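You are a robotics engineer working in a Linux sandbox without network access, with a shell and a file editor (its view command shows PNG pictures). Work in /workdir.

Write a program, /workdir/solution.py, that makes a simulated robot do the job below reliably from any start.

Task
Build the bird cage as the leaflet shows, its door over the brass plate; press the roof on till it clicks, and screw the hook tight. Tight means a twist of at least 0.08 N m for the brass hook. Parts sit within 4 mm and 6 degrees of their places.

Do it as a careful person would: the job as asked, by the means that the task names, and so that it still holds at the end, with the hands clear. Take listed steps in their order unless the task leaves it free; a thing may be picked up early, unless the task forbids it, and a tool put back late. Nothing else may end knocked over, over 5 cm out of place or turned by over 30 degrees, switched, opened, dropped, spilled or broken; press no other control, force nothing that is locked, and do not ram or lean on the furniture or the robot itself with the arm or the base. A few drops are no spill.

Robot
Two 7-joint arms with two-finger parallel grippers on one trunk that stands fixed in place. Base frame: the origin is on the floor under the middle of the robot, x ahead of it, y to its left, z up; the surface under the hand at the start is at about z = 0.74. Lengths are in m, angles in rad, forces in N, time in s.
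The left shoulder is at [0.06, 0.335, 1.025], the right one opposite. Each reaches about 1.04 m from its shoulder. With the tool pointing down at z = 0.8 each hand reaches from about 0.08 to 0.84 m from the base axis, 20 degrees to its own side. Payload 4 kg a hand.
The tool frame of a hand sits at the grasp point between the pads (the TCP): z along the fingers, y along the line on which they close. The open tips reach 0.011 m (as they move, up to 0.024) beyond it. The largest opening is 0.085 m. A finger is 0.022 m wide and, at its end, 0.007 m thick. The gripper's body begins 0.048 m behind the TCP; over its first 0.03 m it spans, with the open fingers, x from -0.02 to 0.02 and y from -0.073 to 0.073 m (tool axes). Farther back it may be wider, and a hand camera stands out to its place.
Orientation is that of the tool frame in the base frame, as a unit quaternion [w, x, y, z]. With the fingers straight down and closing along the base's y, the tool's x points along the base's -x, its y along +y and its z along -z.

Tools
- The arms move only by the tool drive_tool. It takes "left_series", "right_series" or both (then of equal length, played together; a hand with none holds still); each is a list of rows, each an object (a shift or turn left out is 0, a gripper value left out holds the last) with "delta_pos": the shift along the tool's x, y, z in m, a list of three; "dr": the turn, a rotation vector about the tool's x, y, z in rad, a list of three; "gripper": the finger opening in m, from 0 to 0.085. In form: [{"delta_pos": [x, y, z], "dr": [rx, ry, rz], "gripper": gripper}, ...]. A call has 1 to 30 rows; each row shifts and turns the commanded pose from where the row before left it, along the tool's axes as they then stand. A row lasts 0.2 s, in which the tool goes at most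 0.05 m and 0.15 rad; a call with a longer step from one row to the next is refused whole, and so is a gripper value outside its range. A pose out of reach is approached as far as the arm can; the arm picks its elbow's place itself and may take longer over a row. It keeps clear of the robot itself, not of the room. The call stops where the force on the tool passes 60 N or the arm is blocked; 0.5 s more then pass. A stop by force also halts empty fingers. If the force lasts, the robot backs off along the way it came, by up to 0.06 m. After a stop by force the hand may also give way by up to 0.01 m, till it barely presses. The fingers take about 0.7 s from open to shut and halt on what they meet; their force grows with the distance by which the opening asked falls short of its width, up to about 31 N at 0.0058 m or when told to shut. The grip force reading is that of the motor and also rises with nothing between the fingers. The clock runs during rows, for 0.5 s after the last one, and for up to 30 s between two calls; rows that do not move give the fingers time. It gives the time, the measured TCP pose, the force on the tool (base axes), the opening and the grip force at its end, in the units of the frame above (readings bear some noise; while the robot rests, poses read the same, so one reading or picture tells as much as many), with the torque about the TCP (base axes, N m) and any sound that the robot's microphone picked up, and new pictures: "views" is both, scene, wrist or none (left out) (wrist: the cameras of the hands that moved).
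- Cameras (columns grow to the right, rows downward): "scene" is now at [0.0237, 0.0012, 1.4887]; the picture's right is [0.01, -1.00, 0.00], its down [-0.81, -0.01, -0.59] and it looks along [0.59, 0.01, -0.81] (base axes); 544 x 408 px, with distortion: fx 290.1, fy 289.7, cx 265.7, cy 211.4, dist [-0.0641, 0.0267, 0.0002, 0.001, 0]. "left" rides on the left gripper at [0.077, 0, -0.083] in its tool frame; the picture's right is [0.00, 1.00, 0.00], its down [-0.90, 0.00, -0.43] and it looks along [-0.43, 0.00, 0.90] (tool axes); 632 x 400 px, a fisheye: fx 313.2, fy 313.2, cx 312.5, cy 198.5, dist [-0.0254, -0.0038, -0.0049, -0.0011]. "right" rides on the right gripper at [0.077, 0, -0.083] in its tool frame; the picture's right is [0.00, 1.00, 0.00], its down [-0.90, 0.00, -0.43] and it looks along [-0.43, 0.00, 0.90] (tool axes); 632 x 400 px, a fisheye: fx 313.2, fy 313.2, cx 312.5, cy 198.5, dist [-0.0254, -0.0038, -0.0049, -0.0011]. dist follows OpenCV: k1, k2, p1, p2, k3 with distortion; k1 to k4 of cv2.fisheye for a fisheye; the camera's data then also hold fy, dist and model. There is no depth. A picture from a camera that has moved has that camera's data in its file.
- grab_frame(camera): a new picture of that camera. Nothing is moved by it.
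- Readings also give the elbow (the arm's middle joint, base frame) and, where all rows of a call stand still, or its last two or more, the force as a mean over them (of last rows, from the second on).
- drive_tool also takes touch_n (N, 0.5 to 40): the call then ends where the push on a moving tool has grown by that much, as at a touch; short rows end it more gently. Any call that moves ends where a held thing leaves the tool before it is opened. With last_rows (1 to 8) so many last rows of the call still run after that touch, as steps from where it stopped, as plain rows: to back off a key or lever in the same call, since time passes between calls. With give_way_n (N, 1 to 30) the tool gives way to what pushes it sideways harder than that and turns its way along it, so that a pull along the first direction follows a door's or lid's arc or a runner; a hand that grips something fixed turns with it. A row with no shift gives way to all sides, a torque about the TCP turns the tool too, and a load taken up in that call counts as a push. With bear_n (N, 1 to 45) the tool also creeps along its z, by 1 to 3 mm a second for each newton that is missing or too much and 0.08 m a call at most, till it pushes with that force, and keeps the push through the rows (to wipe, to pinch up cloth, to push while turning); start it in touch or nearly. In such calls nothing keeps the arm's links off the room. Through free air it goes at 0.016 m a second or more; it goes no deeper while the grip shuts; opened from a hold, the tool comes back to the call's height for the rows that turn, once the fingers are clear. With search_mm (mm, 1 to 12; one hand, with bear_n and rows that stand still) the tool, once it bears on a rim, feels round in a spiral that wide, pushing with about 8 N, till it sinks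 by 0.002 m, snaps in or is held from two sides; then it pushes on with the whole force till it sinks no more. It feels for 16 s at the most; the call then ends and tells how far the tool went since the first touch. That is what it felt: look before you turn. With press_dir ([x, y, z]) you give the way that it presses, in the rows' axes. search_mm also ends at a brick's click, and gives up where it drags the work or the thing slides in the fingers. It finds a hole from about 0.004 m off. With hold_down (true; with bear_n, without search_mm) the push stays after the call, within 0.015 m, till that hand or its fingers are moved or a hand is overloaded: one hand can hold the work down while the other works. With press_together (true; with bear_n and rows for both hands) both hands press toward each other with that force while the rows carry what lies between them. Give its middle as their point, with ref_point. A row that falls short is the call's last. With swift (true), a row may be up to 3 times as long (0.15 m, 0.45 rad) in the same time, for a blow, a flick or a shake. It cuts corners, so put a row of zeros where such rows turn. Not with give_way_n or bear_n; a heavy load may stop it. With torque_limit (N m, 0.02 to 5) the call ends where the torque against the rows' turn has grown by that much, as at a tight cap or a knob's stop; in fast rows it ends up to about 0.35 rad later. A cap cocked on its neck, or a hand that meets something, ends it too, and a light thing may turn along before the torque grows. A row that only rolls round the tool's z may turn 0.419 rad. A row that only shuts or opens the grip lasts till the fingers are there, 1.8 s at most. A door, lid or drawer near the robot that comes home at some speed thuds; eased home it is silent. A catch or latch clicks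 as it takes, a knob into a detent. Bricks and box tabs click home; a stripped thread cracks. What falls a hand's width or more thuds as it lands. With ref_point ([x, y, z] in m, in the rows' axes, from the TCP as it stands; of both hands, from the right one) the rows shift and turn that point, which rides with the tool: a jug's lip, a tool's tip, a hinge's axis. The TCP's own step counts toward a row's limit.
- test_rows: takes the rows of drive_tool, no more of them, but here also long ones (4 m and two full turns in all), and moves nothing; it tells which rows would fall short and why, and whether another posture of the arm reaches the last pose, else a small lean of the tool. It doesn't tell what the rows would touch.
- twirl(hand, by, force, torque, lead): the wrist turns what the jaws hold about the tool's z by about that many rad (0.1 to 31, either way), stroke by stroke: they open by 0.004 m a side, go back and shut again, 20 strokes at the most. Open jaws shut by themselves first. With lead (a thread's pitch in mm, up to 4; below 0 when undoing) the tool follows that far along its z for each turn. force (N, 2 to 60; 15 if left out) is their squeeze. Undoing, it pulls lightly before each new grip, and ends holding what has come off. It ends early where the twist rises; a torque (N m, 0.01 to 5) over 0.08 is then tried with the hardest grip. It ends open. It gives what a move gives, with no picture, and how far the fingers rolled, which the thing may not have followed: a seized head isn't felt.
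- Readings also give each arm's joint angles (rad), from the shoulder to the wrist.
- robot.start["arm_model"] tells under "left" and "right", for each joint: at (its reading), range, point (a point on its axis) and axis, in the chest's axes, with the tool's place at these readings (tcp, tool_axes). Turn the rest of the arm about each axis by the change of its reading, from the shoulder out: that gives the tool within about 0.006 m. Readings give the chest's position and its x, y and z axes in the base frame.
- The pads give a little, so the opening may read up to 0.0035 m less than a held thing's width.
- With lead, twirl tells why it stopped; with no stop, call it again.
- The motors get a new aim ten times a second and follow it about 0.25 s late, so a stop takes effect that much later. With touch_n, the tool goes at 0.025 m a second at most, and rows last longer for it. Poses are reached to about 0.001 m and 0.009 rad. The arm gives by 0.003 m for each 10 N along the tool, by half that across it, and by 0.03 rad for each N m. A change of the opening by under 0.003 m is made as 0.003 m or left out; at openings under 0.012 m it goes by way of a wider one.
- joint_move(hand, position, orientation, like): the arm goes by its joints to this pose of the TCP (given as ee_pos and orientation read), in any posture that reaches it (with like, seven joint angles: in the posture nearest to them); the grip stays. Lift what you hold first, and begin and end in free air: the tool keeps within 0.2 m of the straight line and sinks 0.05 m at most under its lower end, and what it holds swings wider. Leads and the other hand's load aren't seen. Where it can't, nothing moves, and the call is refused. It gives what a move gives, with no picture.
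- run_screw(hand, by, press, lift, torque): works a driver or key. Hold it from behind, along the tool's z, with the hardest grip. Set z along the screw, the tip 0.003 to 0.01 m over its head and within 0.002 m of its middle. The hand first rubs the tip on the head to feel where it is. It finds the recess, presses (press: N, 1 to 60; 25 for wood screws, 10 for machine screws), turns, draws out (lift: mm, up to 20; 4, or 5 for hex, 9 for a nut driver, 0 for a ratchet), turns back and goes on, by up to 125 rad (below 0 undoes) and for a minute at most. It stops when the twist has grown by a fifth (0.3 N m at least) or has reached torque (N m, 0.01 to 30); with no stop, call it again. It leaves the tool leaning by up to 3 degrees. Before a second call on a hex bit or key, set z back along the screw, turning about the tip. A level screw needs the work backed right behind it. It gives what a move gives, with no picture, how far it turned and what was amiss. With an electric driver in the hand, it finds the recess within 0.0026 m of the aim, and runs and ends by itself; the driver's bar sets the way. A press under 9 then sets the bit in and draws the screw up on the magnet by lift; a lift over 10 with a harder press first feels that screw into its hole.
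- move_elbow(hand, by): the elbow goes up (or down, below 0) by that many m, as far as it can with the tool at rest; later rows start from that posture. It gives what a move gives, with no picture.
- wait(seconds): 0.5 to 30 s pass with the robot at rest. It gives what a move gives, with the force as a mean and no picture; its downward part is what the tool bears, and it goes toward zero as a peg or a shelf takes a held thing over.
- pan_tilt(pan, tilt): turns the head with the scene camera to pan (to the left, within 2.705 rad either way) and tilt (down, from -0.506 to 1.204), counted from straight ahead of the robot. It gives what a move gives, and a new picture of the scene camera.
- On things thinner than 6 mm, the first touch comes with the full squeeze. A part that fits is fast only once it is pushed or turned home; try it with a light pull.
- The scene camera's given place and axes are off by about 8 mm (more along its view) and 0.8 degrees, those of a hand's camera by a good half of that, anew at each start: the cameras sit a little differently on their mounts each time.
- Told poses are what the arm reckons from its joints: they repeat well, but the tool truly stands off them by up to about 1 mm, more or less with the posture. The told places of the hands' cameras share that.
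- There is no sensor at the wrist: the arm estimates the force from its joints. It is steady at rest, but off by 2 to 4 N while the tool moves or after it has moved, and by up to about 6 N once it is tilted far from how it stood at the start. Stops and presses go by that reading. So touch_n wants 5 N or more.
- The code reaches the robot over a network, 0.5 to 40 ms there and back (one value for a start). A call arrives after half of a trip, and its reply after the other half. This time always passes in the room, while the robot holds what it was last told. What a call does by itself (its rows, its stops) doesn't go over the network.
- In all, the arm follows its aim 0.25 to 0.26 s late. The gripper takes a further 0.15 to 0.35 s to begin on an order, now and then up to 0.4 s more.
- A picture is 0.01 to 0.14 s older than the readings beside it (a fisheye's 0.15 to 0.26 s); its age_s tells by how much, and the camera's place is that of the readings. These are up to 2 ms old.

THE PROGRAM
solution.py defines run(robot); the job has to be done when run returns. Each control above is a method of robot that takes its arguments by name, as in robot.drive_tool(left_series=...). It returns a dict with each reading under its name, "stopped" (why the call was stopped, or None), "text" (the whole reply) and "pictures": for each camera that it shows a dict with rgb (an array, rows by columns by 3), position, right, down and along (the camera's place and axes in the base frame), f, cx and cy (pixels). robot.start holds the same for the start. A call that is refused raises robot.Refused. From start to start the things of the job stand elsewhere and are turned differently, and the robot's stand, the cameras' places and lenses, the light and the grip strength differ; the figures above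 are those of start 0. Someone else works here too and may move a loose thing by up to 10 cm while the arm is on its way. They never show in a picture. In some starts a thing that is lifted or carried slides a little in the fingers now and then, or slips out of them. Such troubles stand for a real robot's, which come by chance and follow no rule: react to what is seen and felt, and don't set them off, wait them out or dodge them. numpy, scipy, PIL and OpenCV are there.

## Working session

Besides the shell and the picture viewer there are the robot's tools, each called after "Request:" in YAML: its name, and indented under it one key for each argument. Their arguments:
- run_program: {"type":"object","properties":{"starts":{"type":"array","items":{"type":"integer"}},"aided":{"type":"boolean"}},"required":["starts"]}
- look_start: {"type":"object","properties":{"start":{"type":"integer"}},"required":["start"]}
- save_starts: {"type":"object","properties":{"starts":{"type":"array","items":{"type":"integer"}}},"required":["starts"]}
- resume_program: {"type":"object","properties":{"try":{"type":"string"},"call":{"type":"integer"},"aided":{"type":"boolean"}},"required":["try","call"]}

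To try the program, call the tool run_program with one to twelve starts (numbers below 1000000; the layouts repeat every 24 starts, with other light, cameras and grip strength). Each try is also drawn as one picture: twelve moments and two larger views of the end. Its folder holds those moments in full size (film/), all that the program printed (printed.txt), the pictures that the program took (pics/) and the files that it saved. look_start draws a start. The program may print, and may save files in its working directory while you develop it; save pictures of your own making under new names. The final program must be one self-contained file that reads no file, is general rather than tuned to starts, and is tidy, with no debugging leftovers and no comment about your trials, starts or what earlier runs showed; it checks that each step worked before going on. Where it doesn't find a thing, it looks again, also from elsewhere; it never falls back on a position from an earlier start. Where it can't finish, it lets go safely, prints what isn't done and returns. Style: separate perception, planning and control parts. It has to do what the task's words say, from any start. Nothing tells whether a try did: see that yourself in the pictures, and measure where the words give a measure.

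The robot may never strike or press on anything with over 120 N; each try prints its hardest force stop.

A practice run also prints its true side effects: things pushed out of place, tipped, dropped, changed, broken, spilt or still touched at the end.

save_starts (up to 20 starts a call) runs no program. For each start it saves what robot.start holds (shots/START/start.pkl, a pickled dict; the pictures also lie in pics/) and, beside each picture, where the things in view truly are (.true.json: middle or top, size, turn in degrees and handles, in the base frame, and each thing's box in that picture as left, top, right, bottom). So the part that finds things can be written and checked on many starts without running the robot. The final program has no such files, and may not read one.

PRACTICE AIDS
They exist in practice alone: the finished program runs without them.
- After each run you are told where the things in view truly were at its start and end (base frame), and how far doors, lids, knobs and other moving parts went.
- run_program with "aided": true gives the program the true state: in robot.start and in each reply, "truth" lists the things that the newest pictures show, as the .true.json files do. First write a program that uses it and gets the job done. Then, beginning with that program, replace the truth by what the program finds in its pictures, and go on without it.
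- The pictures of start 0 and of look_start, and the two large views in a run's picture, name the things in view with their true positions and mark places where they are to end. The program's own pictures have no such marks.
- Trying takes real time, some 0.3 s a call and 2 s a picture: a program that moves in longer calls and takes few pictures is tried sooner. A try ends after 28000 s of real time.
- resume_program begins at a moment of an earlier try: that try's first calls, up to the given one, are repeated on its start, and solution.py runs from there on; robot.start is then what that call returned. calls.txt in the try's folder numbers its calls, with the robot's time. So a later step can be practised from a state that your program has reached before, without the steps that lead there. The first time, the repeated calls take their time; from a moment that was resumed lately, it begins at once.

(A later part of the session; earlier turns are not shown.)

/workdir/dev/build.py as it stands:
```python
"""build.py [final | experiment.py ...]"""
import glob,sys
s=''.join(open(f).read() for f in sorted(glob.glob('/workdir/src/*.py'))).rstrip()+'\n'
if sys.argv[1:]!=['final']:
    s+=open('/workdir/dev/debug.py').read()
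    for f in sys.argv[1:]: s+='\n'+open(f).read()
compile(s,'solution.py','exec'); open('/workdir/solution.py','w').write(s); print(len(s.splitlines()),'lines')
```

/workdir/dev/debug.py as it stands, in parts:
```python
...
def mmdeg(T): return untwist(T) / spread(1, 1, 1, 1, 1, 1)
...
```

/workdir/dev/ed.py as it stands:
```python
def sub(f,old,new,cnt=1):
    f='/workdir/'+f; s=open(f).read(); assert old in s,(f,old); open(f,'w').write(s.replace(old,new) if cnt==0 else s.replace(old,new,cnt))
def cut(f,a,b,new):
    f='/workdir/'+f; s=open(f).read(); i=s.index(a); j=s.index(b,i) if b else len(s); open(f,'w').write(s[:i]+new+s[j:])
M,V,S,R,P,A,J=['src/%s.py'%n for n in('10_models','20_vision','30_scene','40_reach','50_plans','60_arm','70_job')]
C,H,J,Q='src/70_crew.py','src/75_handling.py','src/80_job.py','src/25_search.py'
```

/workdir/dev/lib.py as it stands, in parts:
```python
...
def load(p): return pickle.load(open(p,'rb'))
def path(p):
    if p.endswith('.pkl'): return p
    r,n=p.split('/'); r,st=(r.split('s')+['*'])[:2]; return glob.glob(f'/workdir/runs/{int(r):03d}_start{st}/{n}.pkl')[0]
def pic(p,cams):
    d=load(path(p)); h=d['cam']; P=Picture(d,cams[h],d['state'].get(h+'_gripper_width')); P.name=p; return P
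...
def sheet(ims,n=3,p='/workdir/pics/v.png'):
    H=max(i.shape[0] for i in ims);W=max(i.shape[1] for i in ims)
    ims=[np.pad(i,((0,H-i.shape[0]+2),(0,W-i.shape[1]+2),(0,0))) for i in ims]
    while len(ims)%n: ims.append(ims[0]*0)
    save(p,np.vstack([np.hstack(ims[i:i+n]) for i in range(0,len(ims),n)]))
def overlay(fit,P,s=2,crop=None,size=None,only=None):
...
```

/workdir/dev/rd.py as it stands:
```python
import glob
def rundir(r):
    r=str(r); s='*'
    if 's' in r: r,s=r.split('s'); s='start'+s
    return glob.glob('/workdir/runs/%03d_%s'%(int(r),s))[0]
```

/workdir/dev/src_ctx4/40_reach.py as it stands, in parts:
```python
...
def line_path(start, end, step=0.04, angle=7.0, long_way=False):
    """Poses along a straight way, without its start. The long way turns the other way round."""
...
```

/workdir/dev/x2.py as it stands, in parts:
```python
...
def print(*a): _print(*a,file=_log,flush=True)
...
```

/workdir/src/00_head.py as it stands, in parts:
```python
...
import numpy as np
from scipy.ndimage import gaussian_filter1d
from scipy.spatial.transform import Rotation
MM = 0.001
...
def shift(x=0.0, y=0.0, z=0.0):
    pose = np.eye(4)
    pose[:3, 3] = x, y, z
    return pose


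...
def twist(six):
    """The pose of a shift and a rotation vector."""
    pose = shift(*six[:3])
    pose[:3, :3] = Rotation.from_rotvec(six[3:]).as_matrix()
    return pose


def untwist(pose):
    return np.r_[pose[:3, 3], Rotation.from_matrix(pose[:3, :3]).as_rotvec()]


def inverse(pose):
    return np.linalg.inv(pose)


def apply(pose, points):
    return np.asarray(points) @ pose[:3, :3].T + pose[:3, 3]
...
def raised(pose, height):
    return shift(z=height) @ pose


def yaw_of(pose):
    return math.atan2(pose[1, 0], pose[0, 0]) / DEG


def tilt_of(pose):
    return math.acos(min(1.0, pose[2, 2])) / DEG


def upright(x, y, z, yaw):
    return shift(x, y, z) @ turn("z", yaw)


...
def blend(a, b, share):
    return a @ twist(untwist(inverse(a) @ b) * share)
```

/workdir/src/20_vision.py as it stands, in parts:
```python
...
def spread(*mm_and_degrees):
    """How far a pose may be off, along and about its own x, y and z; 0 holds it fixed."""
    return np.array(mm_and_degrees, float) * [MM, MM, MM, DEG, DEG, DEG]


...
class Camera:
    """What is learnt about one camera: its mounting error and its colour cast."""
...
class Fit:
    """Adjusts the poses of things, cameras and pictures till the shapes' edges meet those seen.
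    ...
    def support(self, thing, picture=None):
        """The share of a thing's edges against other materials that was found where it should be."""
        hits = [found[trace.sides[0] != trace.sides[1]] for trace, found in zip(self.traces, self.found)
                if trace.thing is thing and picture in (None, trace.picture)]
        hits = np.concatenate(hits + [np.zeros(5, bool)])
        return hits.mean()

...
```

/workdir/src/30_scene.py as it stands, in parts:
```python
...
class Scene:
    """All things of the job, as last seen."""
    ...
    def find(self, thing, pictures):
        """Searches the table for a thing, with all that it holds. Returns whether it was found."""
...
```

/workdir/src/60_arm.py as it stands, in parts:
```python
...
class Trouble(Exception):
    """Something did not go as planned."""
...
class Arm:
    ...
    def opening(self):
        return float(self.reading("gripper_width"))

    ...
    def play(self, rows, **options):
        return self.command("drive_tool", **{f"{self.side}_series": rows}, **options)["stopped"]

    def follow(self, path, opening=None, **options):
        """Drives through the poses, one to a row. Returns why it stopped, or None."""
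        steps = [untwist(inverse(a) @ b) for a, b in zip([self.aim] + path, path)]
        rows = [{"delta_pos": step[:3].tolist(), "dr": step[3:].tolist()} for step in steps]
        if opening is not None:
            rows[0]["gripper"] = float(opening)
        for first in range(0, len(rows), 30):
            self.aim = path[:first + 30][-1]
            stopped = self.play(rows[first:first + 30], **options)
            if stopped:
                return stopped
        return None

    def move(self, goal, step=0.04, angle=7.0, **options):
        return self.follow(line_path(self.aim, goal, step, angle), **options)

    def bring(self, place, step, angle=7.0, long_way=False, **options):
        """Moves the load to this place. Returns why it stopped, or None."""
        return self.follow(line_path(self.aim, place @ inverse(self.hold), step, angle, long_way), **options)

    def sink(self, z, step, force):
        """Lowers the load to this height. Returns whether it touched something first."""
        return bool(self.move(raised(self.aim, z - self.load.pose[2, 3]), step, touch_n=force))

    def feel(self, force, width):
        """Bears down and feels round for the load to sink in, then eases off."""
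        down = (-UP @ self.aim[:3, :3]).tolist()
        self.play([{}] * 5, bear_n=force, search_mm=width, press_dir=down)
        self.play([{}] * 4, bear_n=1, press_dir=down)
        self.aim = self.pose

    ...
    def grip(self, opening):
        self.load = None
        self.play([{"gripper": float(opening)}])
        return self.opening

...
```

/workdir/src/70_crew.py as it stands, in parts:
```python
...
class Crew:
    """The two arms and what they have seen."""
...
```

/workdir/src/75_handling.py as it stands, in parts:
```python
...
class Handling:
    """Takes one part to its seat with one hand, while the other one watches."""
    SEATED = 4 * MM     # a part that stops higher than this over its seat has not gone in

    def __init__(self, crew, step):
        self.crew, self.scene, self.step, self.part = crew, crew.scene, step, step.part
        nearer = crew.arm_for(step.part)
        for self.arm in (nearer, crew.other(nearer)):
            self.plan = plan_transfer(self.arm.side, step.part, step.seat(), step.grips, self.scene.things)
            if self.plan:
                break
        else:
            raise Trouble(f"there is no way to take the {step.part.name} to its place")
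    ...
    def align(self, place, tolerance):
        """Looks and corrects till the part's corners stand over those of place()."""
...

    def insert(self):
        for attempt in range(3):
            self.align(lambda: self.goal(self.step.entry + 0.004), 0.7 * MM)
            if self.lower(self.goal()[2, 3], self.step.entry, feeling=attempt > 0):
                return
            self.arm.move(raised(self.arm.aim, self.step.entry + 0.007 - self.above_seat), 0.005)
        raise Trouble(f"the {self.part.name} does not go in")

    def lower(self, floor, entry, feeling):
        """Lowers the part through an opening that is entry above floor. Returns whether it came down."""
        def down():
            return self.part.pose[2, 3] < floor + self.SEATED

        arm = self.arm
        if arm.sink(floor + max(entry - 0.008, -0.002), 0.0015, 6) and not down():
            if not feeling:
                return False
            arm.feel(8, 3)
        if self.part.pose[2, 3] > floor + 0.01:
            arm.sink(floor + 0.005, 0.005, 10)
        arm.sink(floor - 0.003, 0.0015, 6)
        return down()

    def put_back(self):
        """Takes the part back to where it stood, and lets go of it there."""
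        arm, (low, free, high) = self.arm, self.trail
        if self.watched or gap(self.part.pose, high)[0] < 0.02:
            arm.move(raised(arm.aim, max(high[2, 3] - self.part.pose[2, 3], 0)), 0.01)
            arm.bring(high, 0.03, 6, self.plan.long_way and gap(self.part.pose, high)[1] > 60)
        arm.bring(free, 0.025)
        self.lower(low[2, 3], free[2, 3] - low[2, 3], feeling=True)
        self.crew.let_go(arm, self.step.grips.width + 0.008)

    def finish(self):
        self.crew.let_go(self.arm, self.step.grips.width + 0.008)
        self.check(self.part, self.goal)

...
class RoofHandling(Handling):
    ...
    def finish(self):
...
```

Request:
resume_program:
  try: "024_start0"
  call: 193

```text
start 0: the program ran to its end; ended at 463 s after 59 calls; force stops 0; side effects: cage side1 is still touched; picture: runs/026_start0/film.png
truly, at the start (base frame, m): side grille middle [0.72, 0.22, 0.832], turned -92.0 degrees; side grille middle [0.775, 0.218, 0.832], turned -92.0 degrees; back grille middle [0.844, 0.216, 0.832], turned -92.0 degrees; front grille middle [0.659, 0.222, 0.832], turned -92.0 degrees; sliding door middle [0.466, -0.299, 0.794], turned -90.0 degrees; floor pan middle [0.557, 0.195, 0.751], turned -89.0 degrees; wooden perch middle [0.511, 0.378, 0.772], turned -86.0 degrees; seed cup middle [0.48, -0.171, 0.755], turned -105.0 degrees; seed cup middle [0.55, -0.269, 0.755], turned -101.0 degrees; cage roof middle [0.728, -0.295, 0.771], turned -78.0 degrees; brass hook middle [0.476, -0.369, 0.79], turned 0.0 degrees; door holder middle [0.475, -0.324, 0.761], turned -90.0 degrees; perch holder middle [0.511, 0.378, 0.757], turned -86.0 degrees; cage frame middle [0.615, -0.02, 0.834], turned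 -90.0 degrees
truly, at the end (base frame, m): side grille middle [0.615, -0.108, 0.844], turned 0.0 degrees; side grille middle [0.612, 0.068, 1.036], turned 179.0 degrees; back grille middle [0.82, 0.165, 0.832], turned -131.0 degrees; front grille middle [0.675, 0.283, 0.832], turned -131.0 degrees; sliding door middle [0.466, -0.299, 0.794], turned -90.0 degrees; floor pan middle [0.616, -0.019, 0.769], turned -90.0 degrees; wooden perch middle [0.511, 0.378, 0.772], turned -86.0 degrees; seed cup middle [0.48, -0.171, 0.755], turned -105.0 degrees; seed cup middle [0.55, -0.269, 0.755], turned -101.0 degrees; cage roof middle [0.728, -0.295, 0.771], turned -78.0 degrees; brass hook middle [0.476, -0.369, 0.79], turned 0.0 degrees; cage frame middle [0.615, -0.02, 0.834], turned -90.0 degrees; door holder middle [0.475, -0.324, 0.761], turned -90.0 degrees; grille holder middle [0.741, 0.219, 0.765], turned -131.0 degrees
up [-0.67  0.47  0.8   0.07  0.11  0.15]
[[-0.4 -0.5 -0.5 -0.5 -0.5 -0.4 -0.5 -0.5 -0.5 -0.4 -0.4 -0.4 -0.4 -0.4 -0.4 -0.4 -0.4 -0.3 -0.3 -0.3 -0.3 -0.3 -0.3 -0.3 -0.2 -0.3]
 [-0.1 -0.4 -0.3 -0.3 -0.3 -0.3 -0.3 -0.2 -0.3 -0.4 -0.3 -0.3 -0.2 -0.2 -0.2 -0.2 -0.2 -0.2 -0.2 -0.2 -0.1 -0.3 -0.3 -0.3 -0.1 -0.1]
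 [ 0.   0.5  0.5  0.5  0.5  1.1  1.1  1.1  1.1  1.6  1.5  1.   1.   1.   1.   1.   0.5  0.5  0.5  0.5  0.   0.   0.   0.  -0.4 -0.5]
 [-0.1  0.3  0.1  0.  -0.1  0.4  0.3  0.2  0.   0.4  0.4  0.1  0.2  0.3  0.4  0.5  0.1  0.3  0.4  0.5  0.1  0.2  0.4  0.5  0.2  0.3]]
[[  0   5   5   5   5  12  11  11  11  18  18  11  11  11  11  11   5   5   5   5  -2   0   0   0  -7  -7]
 [  0   2   2   2   2   6   6   6   6   7   7   6   6   6   6   6   2   2   2   2   0   0   0   0  -1  -1]
 [  0   4   4   4   4   7   5   5   5   9   9   7   7   7   7   7   2   2   2   2   0   0   0   0  -3  -3]
 [  0  -4  -4  -4  -4  -7  -7  -7  -7 -11 -11  -7  -7  -7  -7  -7  -6  -6  -6  -6  -2  -2  -2  -2   1   1]
 [  0   5   5   5   5  10  10  10  10  14  14  10  10  10  10  10   3   3   3   3   0   0   0   0  -6  -6]
 [  0   7   7   7   7  12  12  12  12  19  19  12  12  12  12  12   7   7   7   7   0   0   0   0  -7  -5]
 [  0 -12 -12 -12 -12 -24 -24 -24 -24 -36 -36 -24 -24 -24 -24 -24 -10 -10 -10 -10   2   2   2   2  14  14]]
sudden
[[ 0.35  0.67 -0.54 -0.69 -0.35 -0.41 -0.2  -1.15]
 [ 0.3   0.34  0.18  0.68  0.11  0.03  0.36 -0.34]
 [ 0.72  0.13  0.11  0.56  1.4   1.16  1.14  1.17]
 [ 0.25  0.06 -0.    0.31 -0.02 -0.06  0.11  0.07]
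 [-0.27 -0.21  0.19  0.18  0.13  0.22  0.1   0.12]
 [ 0.37  0.26  0.21  0.15  0.26  0.29  0.27  0.31]]
slow
[[ 0.13 -0.8   0.44  0.44  0.58  0.91  1.75  2.3 ]
 [ 0.53  1.42  1.31  0.26  1.46  1.32  1.26  1.96]
 [ 0.7   1.72  0.84  1.11  0.2   0.41  1.41  0.28]
 [ 0.07  0.33  0.04 -0.13  0.16  0.16 -0.18 -0.05]
 [-0.    0.24  0.01  0.02  0.03  0.17 -0.27 -0.24]
 [ 0.2   0.51  0.08  0.08  0.27  0.35 -0.08  0.01]]
down
[[ 2.5   2.01  1.65  1.81  1.2   1.55  1.22  0.5 ]
 [ 0.99  1.73  0.93  1.59  0.52  1.93  1.7   1.43]
 [ 0.65  0.88  0.91  0.56  0.6   1.19  0.87  0.55]
 [-0.14 -0.07 -0.16 -0.19 -0.27 -0.07  0.13 -0.05]
 [-0.26 -0.11 -0.15 -0.3  -0.08 -0.27 -0.17  0.04]
 [ 0.2   0.02  0.25  0.    0.13  0.17  0.05  0.08]]
```

```bash
cd /workdir && ls runs/026_start0 | grep -v -E '^(p|f)[0-9]' ; cat > dev/e11.py <<'EOF'
def run(robot):
    crew = Crew(robot); arm = crew.arms['left']
    P0 = arm.pose; foot = inverse(P0) @ upright(P0[0,3], P0[1,3], P0[2,3]-0.145, 0)
    def err(): 
        e = mmdeg(inverse(arm.aim @ foot) @ arm.pose @ foot); return e
    arm.move(raised(arm.aim, 0.03)); print('up', err())
    for step in (0.00004, 0.00014, 0.00034):
        for sgn in (1, -1):
            for k in range(2): arm.follow([arm.aim @ shift(y=sgn * step * (i + 1)) for i in range(30)])
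            print('tiny', step, sgn, err())
    base = arm.aim
    for name, n in (('out1 back8', 8), ('out1 back1', 1)):
        E = []
        for i in range(8):
            off = base @ foot @ twist(spread(4, 4, 4, 1.5, 1.5, 1.5)) @ inverse(foot)
            arm.follow([off] + [blend(off, base, (k + 1) / n) for k in range(n)]); E.append(err())
        print(name); print(np.round(np.array(E).T, 2))
    E = []
    for i in range(8):
        off = raised(base, 0.008); arm.move(off); arm.move(base, 0.001); E.append(err())
    print('updown'); print(np.round(np.array(E).T, 2))
    E = []
    for i in range(8):
        off = raised(base, 0.008); arm.move(off); arm.move(base, 0.0015, touch_n=6); E.append(err())
    print('updown touch'); print(np.round(np.array(E).T, 2))
EOF
python3 dev/build.py dev/e11.py
```

```text
calls.txt
film
film.png
log.txt
printed.txt
solution.py
2016 lines
```

Request:
resume_program:
  try: "024_start0"
  call: 193

```text
start 0: the program ran to its end; ended at 543 s after 61 calls; force stops 0; side effects: cage side1 is still touched; picture: runs/027_start0/film.png
truly, at the start (base frame, m): side grille middle [0.72, 0.22, 0.832], turned -92.0 degrees; side grille middle [0.775, 0.218, 0.832], turned -92.0 degrees; back grille middle [0.844, 0.216, 0.832], turned -92.0 degrees; front grille middle [0.659, 0.222, 0.832], turned -92.0 degrees; sliding door middle [0.466, -0.299, 0.794], turned -90.0 degrees; floor pan middle [0.557, 0.195, 0.751], turned -89.0 degrees; wooden perch middle [0.511, 0.378, 0.772], turned -86.0 degrees; seed cup middle [0.48, -0.171, 0.755], turned -105.0 degrees; seed cup middle [0.55, -0.269, 0.755], turned -101.0 degrees; cage roof middle [0.728, -0.295, 0.771], turned -78.0 degrees; brass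 hook middle [0.476, -0.369, 0.79], turned 0.0 degrees; door holder middle [0.475, -0.324, 0.761], turned -90.0 degrees; perch holder middle [0.511, 0.378, 0.757], turned -86.0 degrees; cage frame middle [0.615, -0.02, 0.834], turned -90.0 degrees
truly, at the end (base frame, m): side grille middle [0.615, -0.108, 0.844], turned 0.0 degrees; side grille middle [0.611, 0.067, 1.035], turned 180.0 degrees; back grille middle [0.82, 0.165, 0.832], turned -131.0 degrees; front grille middle [0.675, 0.283, 0.832], turned -131.0 degrees; sliding door middle [0.466, -0.299, 0.794], turned -90.0 degrees; floor pan middle [0.616, -0.019, 0.769], turned -90.0 degrees; wooden perch middle [0.511, 0.378, 0.772], turned -86.0 degrees; seed cup middle [0.48, -0.171, 0.755], turned -105.0 degrees; seed cup middle [0.55, -0.269, 0.755], turned -101.0 degrees; cage roof middle [0.728, -0.295, 0.771], turned -78.0 degrees; brass hook middle [0.476, -0.369, 0.79], turned 0.0 degrees; cage frame middle [0.615, -0.02, 0.834], turned -90.0 degrees; door holder middle [0.475, -0.324, 0.761], turned -90.0 degrees; grille holder middle [0.741, 0.219, 0.765], turned -131.0 degrees
up [-0.57  0.37  0.5   0.07  0.11  0.15]
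tiny 4e-05 1 [-0.39  2.2   0.58 -0.   -0.    0.  ]
tiny 4e-05 -1 [-0.4 -0.2  0.6 -0.  -0.   0. ]
tiny 0.00014 1 [-0.08  2.2   0.14 -0.   -0.    0.  ]
tiny 0.00014 -1 [-0.1 -0.2  1.  -0.  -0.   0. ]
tiny 0.00034 1 [-0.14  2.8   0.25 -0.   -0.    0.  ]
tiny 0.00034 -1 [-0.1  -0.13  0.8   0.07  0.    0.15]
out1 back8
[[-1.15 -0.63 -0.53 -1.28 -1.38 -1.11 -1.24 -0.66]
 [ 0.27  0.29  1.09  1.23  1.32  1.83  1.29  0.75]
 [ 0.6   0.1   0.3   0.61 -0.2  -1.29 -1.   -0.8 ]
 [ 0.07  0.31  0.39  0.49  0.24  0.49  0.27  0.06]
 [ 0.25 -0.15 -0.11  0.11  0.11  0.   -0.15 -0.25]
 [ 0.15  0.48  0.27  0.67  0.33  0.67  0.59  0.51]]
out1 back1
[[-1.11 -0.92 -1.16 -1.04 -1.39 -0.96 -1.54 -1.24]
 [ 1.59  1.3   1.29  1.49  1.6   1.29  1.69  1.69]
 [-0.9  -0.79 -0.5  -0.7  -1.   -0.3  -1.4  -1.4 ]
 [ 0.19  0.19  0.23  0.23  0.19  0.27  0.27  0.27]
 [ 0.   -0.47 -0.25 -0.14 -0.36 -0.25 -0.11 -0.11]
 [ 0.8   0.8   0.7   0.7   0.8   0.59  0.59  0.59]]
updown
[[-1.71 -1.61 -1.61 -1.81 -1.51 -1.61 -1.41 -2.31]
 [ 1.69  1.19  1.09  0.79  1.09  1.19  0.89  0.89]
 [-2.   -1.5  -2.1  -2.2  -2.9  -3.1  -3.5  -3.4 ]
 [ 0.27  0.27  0.27  0.27  0.27  0.27  0.27  0.27]
 [ 0.    0.    0.    0.    0.    0.    0.    0.  ]
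 [ 0.59  0.59  0.59  0.59  0.59  0.59  0.59  0.59]]
updown touch
[[-2.81 -2.41 -2.71 -3.21 -2.91 -3.61 -3.11 -3.71]
 [ 1.09  0.09  0.59  0.29  0.49  0.09 -0.11 -0.61]
 [-3.5  -3.7  -4.2  -4.   -4.2  -4.1  -4.1  -4.  ]
 [ 0.31  0.27  0.27  0.27  0.27  0.27  0.27  0.27]
 [ 0.    0.    0.    0.    0.    0.    0.    0.  ]
 [ 0.48  0.59  0.59  0.59  0.59  0.59  0.59  0.59]]
```

```bash
cd /workdir
python3 - <<'EOF'
exec(open('dev/ed.py').read())
sub('src/00_head.py','''def inverse(pose):
    return np.linalg.inv(pose)


''','')
sub('src/00_head.py','from scipy.ndimage','from numpy.linalg import inv as inverse\nfrom scipy.ndimage')
cut(A,'    def follow(self','    def move(self','''    def follow(self, path, opening=None, **options):
        """Drives through the poses, one to a row. Returns why it stopped, or None."""
        for first in range(0, len(path), 30):
            rows = []
            for pose in path[first:first + 30]:
                step = untwist(inverse(self.aim) @ pose)
                step = np.r_[step[:3].round(4), step[3:].round(3)]      # as finely as the robot takes them
                self.aim = self.aim @ twist(step)
                rows.append({"delta_pos": step[:3].tolist(), "dr": step[3:].tolist()})
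            if opening is not None:
                rows[0]["gripper"] = float(opening)
            stopped = self.play(rows, **options)
            if stopped:
                return stopped
        return None

''')
cut(A,'    def bring(self','    def sink(self','''    def bring(self, place, step, angle=7.0, long_way=False, **options):
        """Moves the load to this place. Returns why it stopped, or None.

        The arm ignores changes of under a millimetre, so the way ends in a short stroke from above.
        """
        goal = place @ inverse(self.load.pose) @ self.aim
        way = line_path(self.aim, raised(goal, 3 * MM), step, angle, long_way)
        return self.follow(way + line_path(way[-1], goal, 0.0016), **options)

''')
sub(A,'''        goal = place @ inverse(self.load.pose) @ self.aim''','''        goal = place @ inverse(self.load.pose) @ self.aim''')
cut(H,'    def insert(self):','    def put_back(self):','''    def insert(self):
        for offset in self.OFFSETS:
            self.align(lambda: self.goal(self.step.entry + 0.004) @ offset, 0.5 * MM)
            if self.lower(self.goal()[2, 3], self.step.entry):
                return
            self.arm.move(raised(self.arm.aim, self.step.entry + 0.007 - self.above_seat), 0.005)
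        raise Trouble(f"the {self.part.name} does not go in")

    def enter(self, z):
        """Lowers the part gently into its opening. Returns whether it went in without a touch."""
        return not self.arm.sink(z, 0.0015, 6)

    def lower(self, floor, entry):
        """Lowers the part through an opening that is entry above floor. Returns whether it came down."""
        if self.enter(floor + max(entry - 0.008, -0.002)):
            if self.part.pose[2, 3] < floor + 0.01 or not self.arm.sink(floor + 0.005, 0.005, 10):
                self.arm.sink(floor - 0.003, 0.0015, 6)
        return self.part.pose[2, 3] < floor + self.SEATED

''')
sub(H,'''has not gone in
''','''has not gone in
    OFFSETS = [shift(x * MM, y * MM) for x, y in ((0, 0), (0, 0), (0, 0.6), (0, -0.6), (1, 0), (-1, 0))]
''')
sub(H,"free[2, 3] - low[2, 3], feeling=True)","free[2, 3] - low[2, 3])")
cut(H,'''    def lower(self, floor, entry, feeling):
        return super()''','    def finish(self):\n        arm = self.arm\n        arm.grip(self.step','''    def enter(self, z):
        if not super().enter(z) and self.above_seat > self.SEATED:
            self.arm.feel(8, 3)
        return True

''')
EOF
sed -n '/class HookHandling/,$p' src/75_handling.py; cat dev/lib.py | head -80; cat dev/s3.py
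```

```text
class HookHandling(Handling):
    """Also screws the hook down from the top of the thread, which is its seat."""
    SEATED = 2.7 * MM
    TORQUE = 0.18

    def enter(self, z):
        if not super().enter(z) and self.above_seat > self.SEATED:
            self.arm.feel(8, 3)
        return True

    def finish(self):
        arm = self.arm
        arm.grip(self.step.grips.opening)
        arm.move(levelled(self.part.pose) @ self.plan.grip, 0.002, 1.0)
        self.crew.park(self.helper)
        tight = False
        for _ in range(10):
            turned, stopped = arm.twirl(15, self.TORQUE, THREAD_PITCH / MM)
            tight = stopped and turned < 1
            if tight:
                break
        self.crew.let_go(arm, Arm.WIDE)
        self.watch([arm.aim])
        self.part.shape, self.part.pose = COLLAR, self.goal(-THREAD)
        self.check(self.part, lambda: self.goal(-THREAD))
        if not tight:
            raise Trouble("the hook did not come tight")


import glob,pickle,sys,os
for _f in sorted(glob.glob('/workdir/src/*.py')): exec(compile(open(_f).read(),_f,'exec'))
np.set_printoptions(suppress=True,precision=2,linewidth=170)
def load(p): return pickle.load(open(p,'rb'))
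def path(p):
    if p.endswith('.pkl'): return p
    r,n=p.split('/'); r,st=(r.split('s')+['*'])[:2]; return glob.glob(f'/workdir/runs/{int(r):03d}_start{st}/{n}.pkl')[0]
def pic(p,cams):
    d=load(path(p)); h=d['cam']; P=Picture(d,cams[h],d['state'].get(h+'_gripper_width')); P.name=p; return P
def save(p,im): cv2.imwrite(p,np.ascontiguousarray(im[:,:,::-1]))
def sheet(ims,n=3,p='/workdir/pics/v.png'):
    H=max(i.shape[0] for i in ims);W=max(i.shape[1] for i in ims)
    ims=[np.pad(i,((0,H-i.shape[0]+2),(0,W-i.shape[1]+2),(0,0))) for i in ims]
    while len(ims)%n: ims.append(ims[0]*0)
    save(p,np.vstack([np.hstack(ims[i:i+n]) for i in range(0,len(ims),n)]))
def overlay(fit,P,s=2,crop=None,size=None,only=None):
    tr=[(t,f) for t,f in zip(fit.traces,fit.found) if t.picture is P]
    im=P.data['rgb']; g=min(2.0,110/np.median(im)); im=np.clip(im*g,0,255).astype(np.uint8)
    x0=y0=0
    if crop:
        px=np.vstack([t.pixels for t,f in tr if only is None or t.thing in only] or [np.array([[0,0],[631,399]])]); lo=np.maximum(px.min(0)-12,0).astype(int); hi=(px.max(0)+12).astype(int)
        x0,y0=lo; im=im[y0:hi[1],x0:hi[0]]; s=min(size/max(im.shape[:2]),6)
    im=cv2.resize(im,None,fx=s,fy=s,interpolation=cv2.INTER_CUBIC)
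    for t,f in tr:
        px=(P.project(apply(t.thing.pose,t.points))[0]-(x0,y0)+0.5)*s-0.5
        for p,ok in zip(px,f): cv2.circle(im,(int(p[0]*16),int(p[1]*16)),16,(0,255,0) if ok else (255,0,0),-1,cv2.LINE_AA,4)
    return im[::-1,::-1].copy() if P.pads is not None else im
def mmdeg(T): return untwist(T)/spread(1,1,1,1,1,1)
def grid(P,T,w,h,px=500,step=10,o2=(0,0),plane='xy',off=0,label='',gain=None):
    """rectified view of a plane of pose T (mm)"""
    res=w/px; U,V=np.meshgrid(o2[0]-w/2+np.arange(px)*res,o2[1]+h/2-np.arange(int(h/res))*res)
    L=np.full(U.shape+(3,),float(off)); L[...,'xyz'.index(plane[0])]=U; L[...,'xyz'.index(plane[1])]=V
    im=P.sample(P.project(apply(T,L*MM))[0]); im=np.clip(im*(gain or min(2.5,120/np.median(im))),0,255).astype(np.uint8); H=im.shape[0]
    us=np.arange(np.ceil((o2[0]-w/2)/step),(o2[0]+w/2)/step)*step; vs=np.arange(np.ceil((o2[1]-h/2)/step),(o2[1]+h/2)/step)*step
    k=max(1,int(np.ceil(30*res/step)))
    for u in us:
        X=int(round((u-o2[0]+w/2)/res))
        if round(u/step)%k==0: cv2.putText(im,'%d'%u,(X-10,H-4),0,0.36,(255,255,0),1)
        for v in vs: cv2.drawMarker(im,(X,int(round((h/2-(v-o2[1]))/res))),(0,255,255),cv2.MARKER_CROSS,4,1)
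    for v in vs: cv2.putText(im,'%d'%v,(1,int(round((h/2-(v-o2[1]))/res))+4),0,0.36,(255,255,0),1)
    cv2.putText(im,label,(40,14),0,0.5,(255,255,255),1)
    return im

from scipy.spatial import cKDTree
def dimfit(pics,items,scenery,free,fingers=False,rounds=4,widths=(2.0,1.5,1.0),sig=2.0,fixed=(),show=True):
    """items: list of (things, builder, dims dict). Fits dims with poses."""
    targets=[t for th,_,_ in items for t in th]
    fit=Fit(pics,targets,scenery,free,fingers)
    keys=[(i,k) for i,(_,_,d) in enumerate(items) for k in d if k not in fixed]
    d0={ik:items[ik[0]][2][ik[1]] for ik in keys}
    for r in range(rounds):
        for th,b,d in items:
            s=b(**d)
            for t in th: t.shape=s
        band=widths if r<rounds-2 else (1.0,0.8,0.7)
        fit._trace(math.ceil(3*band[0]))
        pert={ik:items[ik[0]][1](**{**items[ik[0]][2],ik[1]:items[ik[0]][2][ik[1]]+1e-5}) for ik in keys}
        JD=[]
        for tr in fit.traces:
            J=np.zeros((len(tr.points),len(keys)))
            if tr.thing in targets:
                eye=apply(inverse(tr.thing.pose),tr.picture.view[:3,3]); E=tr.thing.shape.edges(eye)[0]
                idx=cKDTree(E).query(tr.points)[1]; g=tr.linearise()[2]@tr.thing.pose[:3,:3]
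                for j,ik in enumerate(keys):
                    if tr.thing in items[ik[0]][0]:
                        E2=pert[ik].edges(eye)[0]
                        if len(E2)!=len(E): continue
                        J[:,j]=(((E2-E)[idx]/1e-5)*g).sum(1)
            JD.append(J)
        JD=np.vstack(JD)*sig
        ev=np.vstack([t.evidence for t in fit.traces]); pl=np.vstack([t.places for t in fit.traces])
        x0=np.array([(items[i][2][k]-d0[i,k])/sig for i,k in keys]); x=x0.copy(); n=len(fit.state)
        for w in np.repeat(band,2):
            off,rows=fit._linearise(); off=off+JD@(x-x0); A=np.c_[rows,JD]
            ms=pl-off[:,None]; W=ev*np.exp(-0.5*(ms/w)**2); best=np.arange(len(A)),W.argmax(1); m,wt=ms[best],W[best]
            H=A.T@(A*wt[:,None])+np.eye(A.shape[1]); st=np.r_[fit.state,x]; st=st+np.linalg.solve(H,A.T@(wt*m)-st)
            fit._set(st[:n]); x=st[n:]
        for (i,k),v in zip(keys,x): items[i][2][k]=d0[i,k]+v*sig
    sd=np.sqrt(np.diag(np.linalg.inv(H)))[n:]*sig
    for th,b,d in items:
exec(open('/workdir/dev/lib.py').read())
import time
for st in map(int,sys.argv[1:]):
    cams={h:Camera(h) for h in('left','right')}
    P=[pic(f'23s{st}/p00{k}',cams) for k in range(4)]
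    t=time.time()
    for c in cams.values(): Fit([p for p in P if p.camera is c],[],[],{c:MOUNT_ERROR},True).search(40).search(24).search(10).refine()
    T=shot_scene(st); out=[]; known=[t for t in T.things if t.shape is not CUP]
    th=T.cups[0]; g=Group(T.company(th),th.pose); res=[]; ch=Chart(P,known)
    for pose in itertools.islice(ch.places(g.shape,[0]),6):
            g.pose=pose; near=sorted(P,key=lambda p:np.linalg.norm(p.view[:2,3]-pose[:2,3]))[:2]
            fit=Fit(near,[g],known+[T.table],{g:ROUGH,**{p:ARM_ERROR for p in near}}).search().refine(); pose=g.pose
            k=int(np.argmin([gap(q.pose,pose)[0] for q in T.cups]))
            res.append('%d %.0f:%02.0f'%(k,gap(T.cups[k].pose,pose)[0]/MM,100*fit.support(g)))
    ch=Chart(P,[]); F=T.frame.pose; br=[]
    for q in QUARTERS:
        pts=apply(F@turn('z',q),np.c_[np.full(13,-103.5),np.linspace(-27,27,13),np.full(13,28.5)]*MM); v=[]
        for p in P:
            px,ins=p.project(pts); v.append((likeness(p.tones(p.sample(px[None])[0]),COLOURS[MATERIAL['brass']])*ins).mean())
        br.append(np.array(v))
    print(st,' | '.join(res),'brass',*br)
```

```bash
cd /workdir && sed -n '80,200p' dev/lib.py | grep -n "def " -A6 | cut -c1-200 | head -60; ls runs/024_start0/*.pkl | tail -22 | xargs -n1 basename | tr '\n' ' '
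```

```text
6:def wireframe(P,things,scenery,centre,size,px=440,gain=None,draw=True,label=''):
7-    """a zoomed virtual pinhole view at centre (size m wide) with the model's visible edges"""
8-    eye=P.view[:3,3]; z=unit(np.array(centre)-eye); x=unit(np.cross(z,UP if abs(z[2])<.97 else [1,0,0])); y=np.cross(z,x); D=np.linalg.norm(centre-eye)
9-    U,V=np.meshgrid(*[(np.arange(px)-px/2)*size/px]*2)
10-    im=P.sample(P.project(np.array(centre)+U[...,None]*x+V[...,None]*y)[0]); im=np.clip(im*(gain or min(3,115/np.median(im))),0,255).astype(np.uint8)
11-    for t in things if draw else []:
12-        s=Shape(t.shape.solids,size/MM/70); pts=apply(t.pose,s.edges(apply(inverse(t.pose),eye))[0]); r=pts-eye
--
19:def show(names,n=3,s=1.0,gain=None):
20-    ims=[]
21-    for nm in names:
22-        d=load(path(nm)); im=d['rgb']; g=gain or min(2.0,110/np.median(im)); im=np.clip(im*g,0,255).astype(np.uint8)
23-        if d['down'][2]>0: im=im[::-1,::-1]
24-        im=cv2.resize(im,None,fx=s,fy=s,interpolation=cv2.INTER_CUBIC); cv2.putText(im,nm+' '+d.get('tag',''),(4,14),0,0.5,(255,255,0),1); ims.append(im)
25-    sheet(ims,n)
26:def cams0():
27-    cams={h:Camera(h) for h in('left','right')}
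28-    cams['left'].pose=twist(spread(2.8,2.2,-1.8,-.48,-.54,0)); cams['right'].pose=twist(spread(-.5,-6,-2.8,-.36,.1,.32)); return cams
29:def toolpose(nm,h):
30-    s=load(path(nm))['state']; T=shift(*s[h+'_ee_pos']); T[:3,:3]=Rotation.from_quat(np.roll(s[h+'_orientation'],-1)).as_matrix(); return T
31:def scene_at(nm,cams=None):
32-    """Scene with the poses believed when the picture was taken"""
33-    s=Scene(); d=load(path(nm))
34-    for t in s.things: t.pose=d['things'][t.name]
35-    return s
36-exec(open('/workdir/dev/truth.py').read())
37:def by_key(s): return dict(frame=s.frame, pan=s.pan, rack=s.rack, front=s.front, side1=s.sides[0], side2=s.sides[1], back=s.back, cup1=s.cups[0], cup2=s.cups[1], perch=s.perch, pholder=s.perch_hold
38:def shot_scene(n):
39-    W=truth_things(shot_truth(n)); s=Scene()
40-    for k,t in by_key(s).items(): t.pose=W[k].pose
41-    return s
42:def shot_pic(n,h):
43-    st=load(f'/workdir/shots/{n}/start.pkl'); cam=Camera(h); P=Picture(st['pictures'][h],cam,st.get(h+'_gripper_width')); P.name=f's{n}{h[0]}'
44-    if h!='scene': Fit([P],[],[],{cam:MOUNT_ERROR},True).search(40).search(24).search(10).refine()
45-    return P
46:def material_samples(P,s,out):
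47-    pts=np.vstack([apply(t.pose,t.shape.cloud) for t in s.things]+[np.c_[np.random.rand(3000,2)*(.6,1.1)+(.44,-.57),np.full(3000,.74)]]); eye=P.view[:3,3]
48-    pts=pts+np.random.randn(*pts.shape)*.004; px,ins=P.project(pts); pts,px=pts[ins],px[ins]; r=unit(pts-eye)
49-    sc=s.scenery()+([Thing('h',P.pads,P.tool)] if P.pads else [])
50-    d,m,_=first_hits(sc,eye,r); ok=np.ones(len(r),bool); a=unit(np.cross(r,[.3,.2,1])); b=np.cross(r,a)
51-    for v in(a,-a,b,-b): ok&=first_hits(sc,eye,unit(r+v*1.8/313))[1]==m
52-    T=P.tones(P.sample(px[None])[0])
--
55:def cams0():
56-    cams={h:Camera(h) for h in('left','right')}
57-    for h,p in load('/workdir/dev/cams0.pkl').items(): cams[h].pose=p
58-    return cams
p077.pkl p078.pkl p079.pkl p080.pkl p081.pkl p082.pkl p083.pkl p084.pkl p085.pkl p086.pkl p087.pkl p088.pkl p089.pkl p090.pkl p091.pkl p092.pkl p093.pkl p094.pkl state_040.pkl state_095.pkl state_148.pkl state_271.pkl 
```

```bash
cd /workdir && cat >> dev/lib.py <<'EOF'
from rd import rundir
def state_scene(run,call=None):
    """Scene and cameras from the last state dump at or before call"""
    fs=sorted(glob.glob(rundir(run)+'/state_*.pkl'),key=lambda f:int(f.split('_')[-1][:-4])); fs=[f for f in fs if call is None or int(f.split('_')[-1][:-4])<=call]
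    st=load(fs[-1]); s=Scene(); by={t.name:t for t in s.things}
    def orth(p):
        if p is None: return None
        p=np.array(p); u,_,v=np.linalg.svd(p[:3,:3]); p[:3,:3]=u@v; return p
    for n,p in st['poses'].items(): by[n].pose=orth(p)
    s.holders={by[h]:{by[p]:orth(v) for p,v in ps.items()} for h,ps in st['holders'].items()}
    cams={h:Camera(h) for h in('left','right')}
    for k,p in st['cams'].items(): cams[k].pose=p
    return s,cams
def xyzyaw(T): return 'None' if T is None else '(%.4f %.4f %.4f y%.2f t%.2f)' % (*T[:3, 3], yaw_of(T), tilt_of(T))
FITS=[]
_ref=Fit.refine
def _r(self,*a,**k):
    r=_ref(self,*a,**k); FITS.append(self); self.poses={t:t.pose for t in self.targets}
    if VERBOSE: print('  FIT',' '.join('%s %s:'%(t.name,xyzyaw(t.pose))+'/'.join('%.2f'%self.support(t,p) for p in self.pictures) for t in self.targets),'n',sum(len(t.points) for t in self.traces))
    return r
Fit.refine=_r; VERBOSE=False
def fitpics(fit,**k):
    for t,p in fit.poses.items(): t.pose=p
    return [overlay(fit,P,**k) for P in fit.pictures]
EOF
cat > dev/t1.py <<'EOF'
exec(open('/workdir/dev/lib.py').read()); VERBOSE=True
s,cams=state_scene('24'); P=[pic('24/p%03d'%k,cams) for k in range(83,87)]
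print(xyzyaw(s.rack.pose)); print(s.find(s.rack,P))
sheet(fitpics(FITS[0],s=1.2),2)
EOF
python3 dev/t1.py
```

```text
(0.7409 0.2209 0.7400 y-131.13 t0.00)
  FIT grille rack (0.7460 0.2265 0.7400 y-130.76 t0.00):0.45/0.53 n 784
  FIT grille rack (0.7318 0.2275 0.7400 y51.63 t0.00):0.24/0.25 n 827
  FIT grille rack (0.7475 0.2285 0.7400 y-131.05 t0.00):0.48/0.50 n 764
  FIT grille rack (0.7406 0.2205 0.7400 y-131.11 t0.00):0.48/0.41 n 775
  FIT grille rack (0.7372 0.2159 0.7400 y58.83 t0.00):0.22/0.26 n 998
False
```

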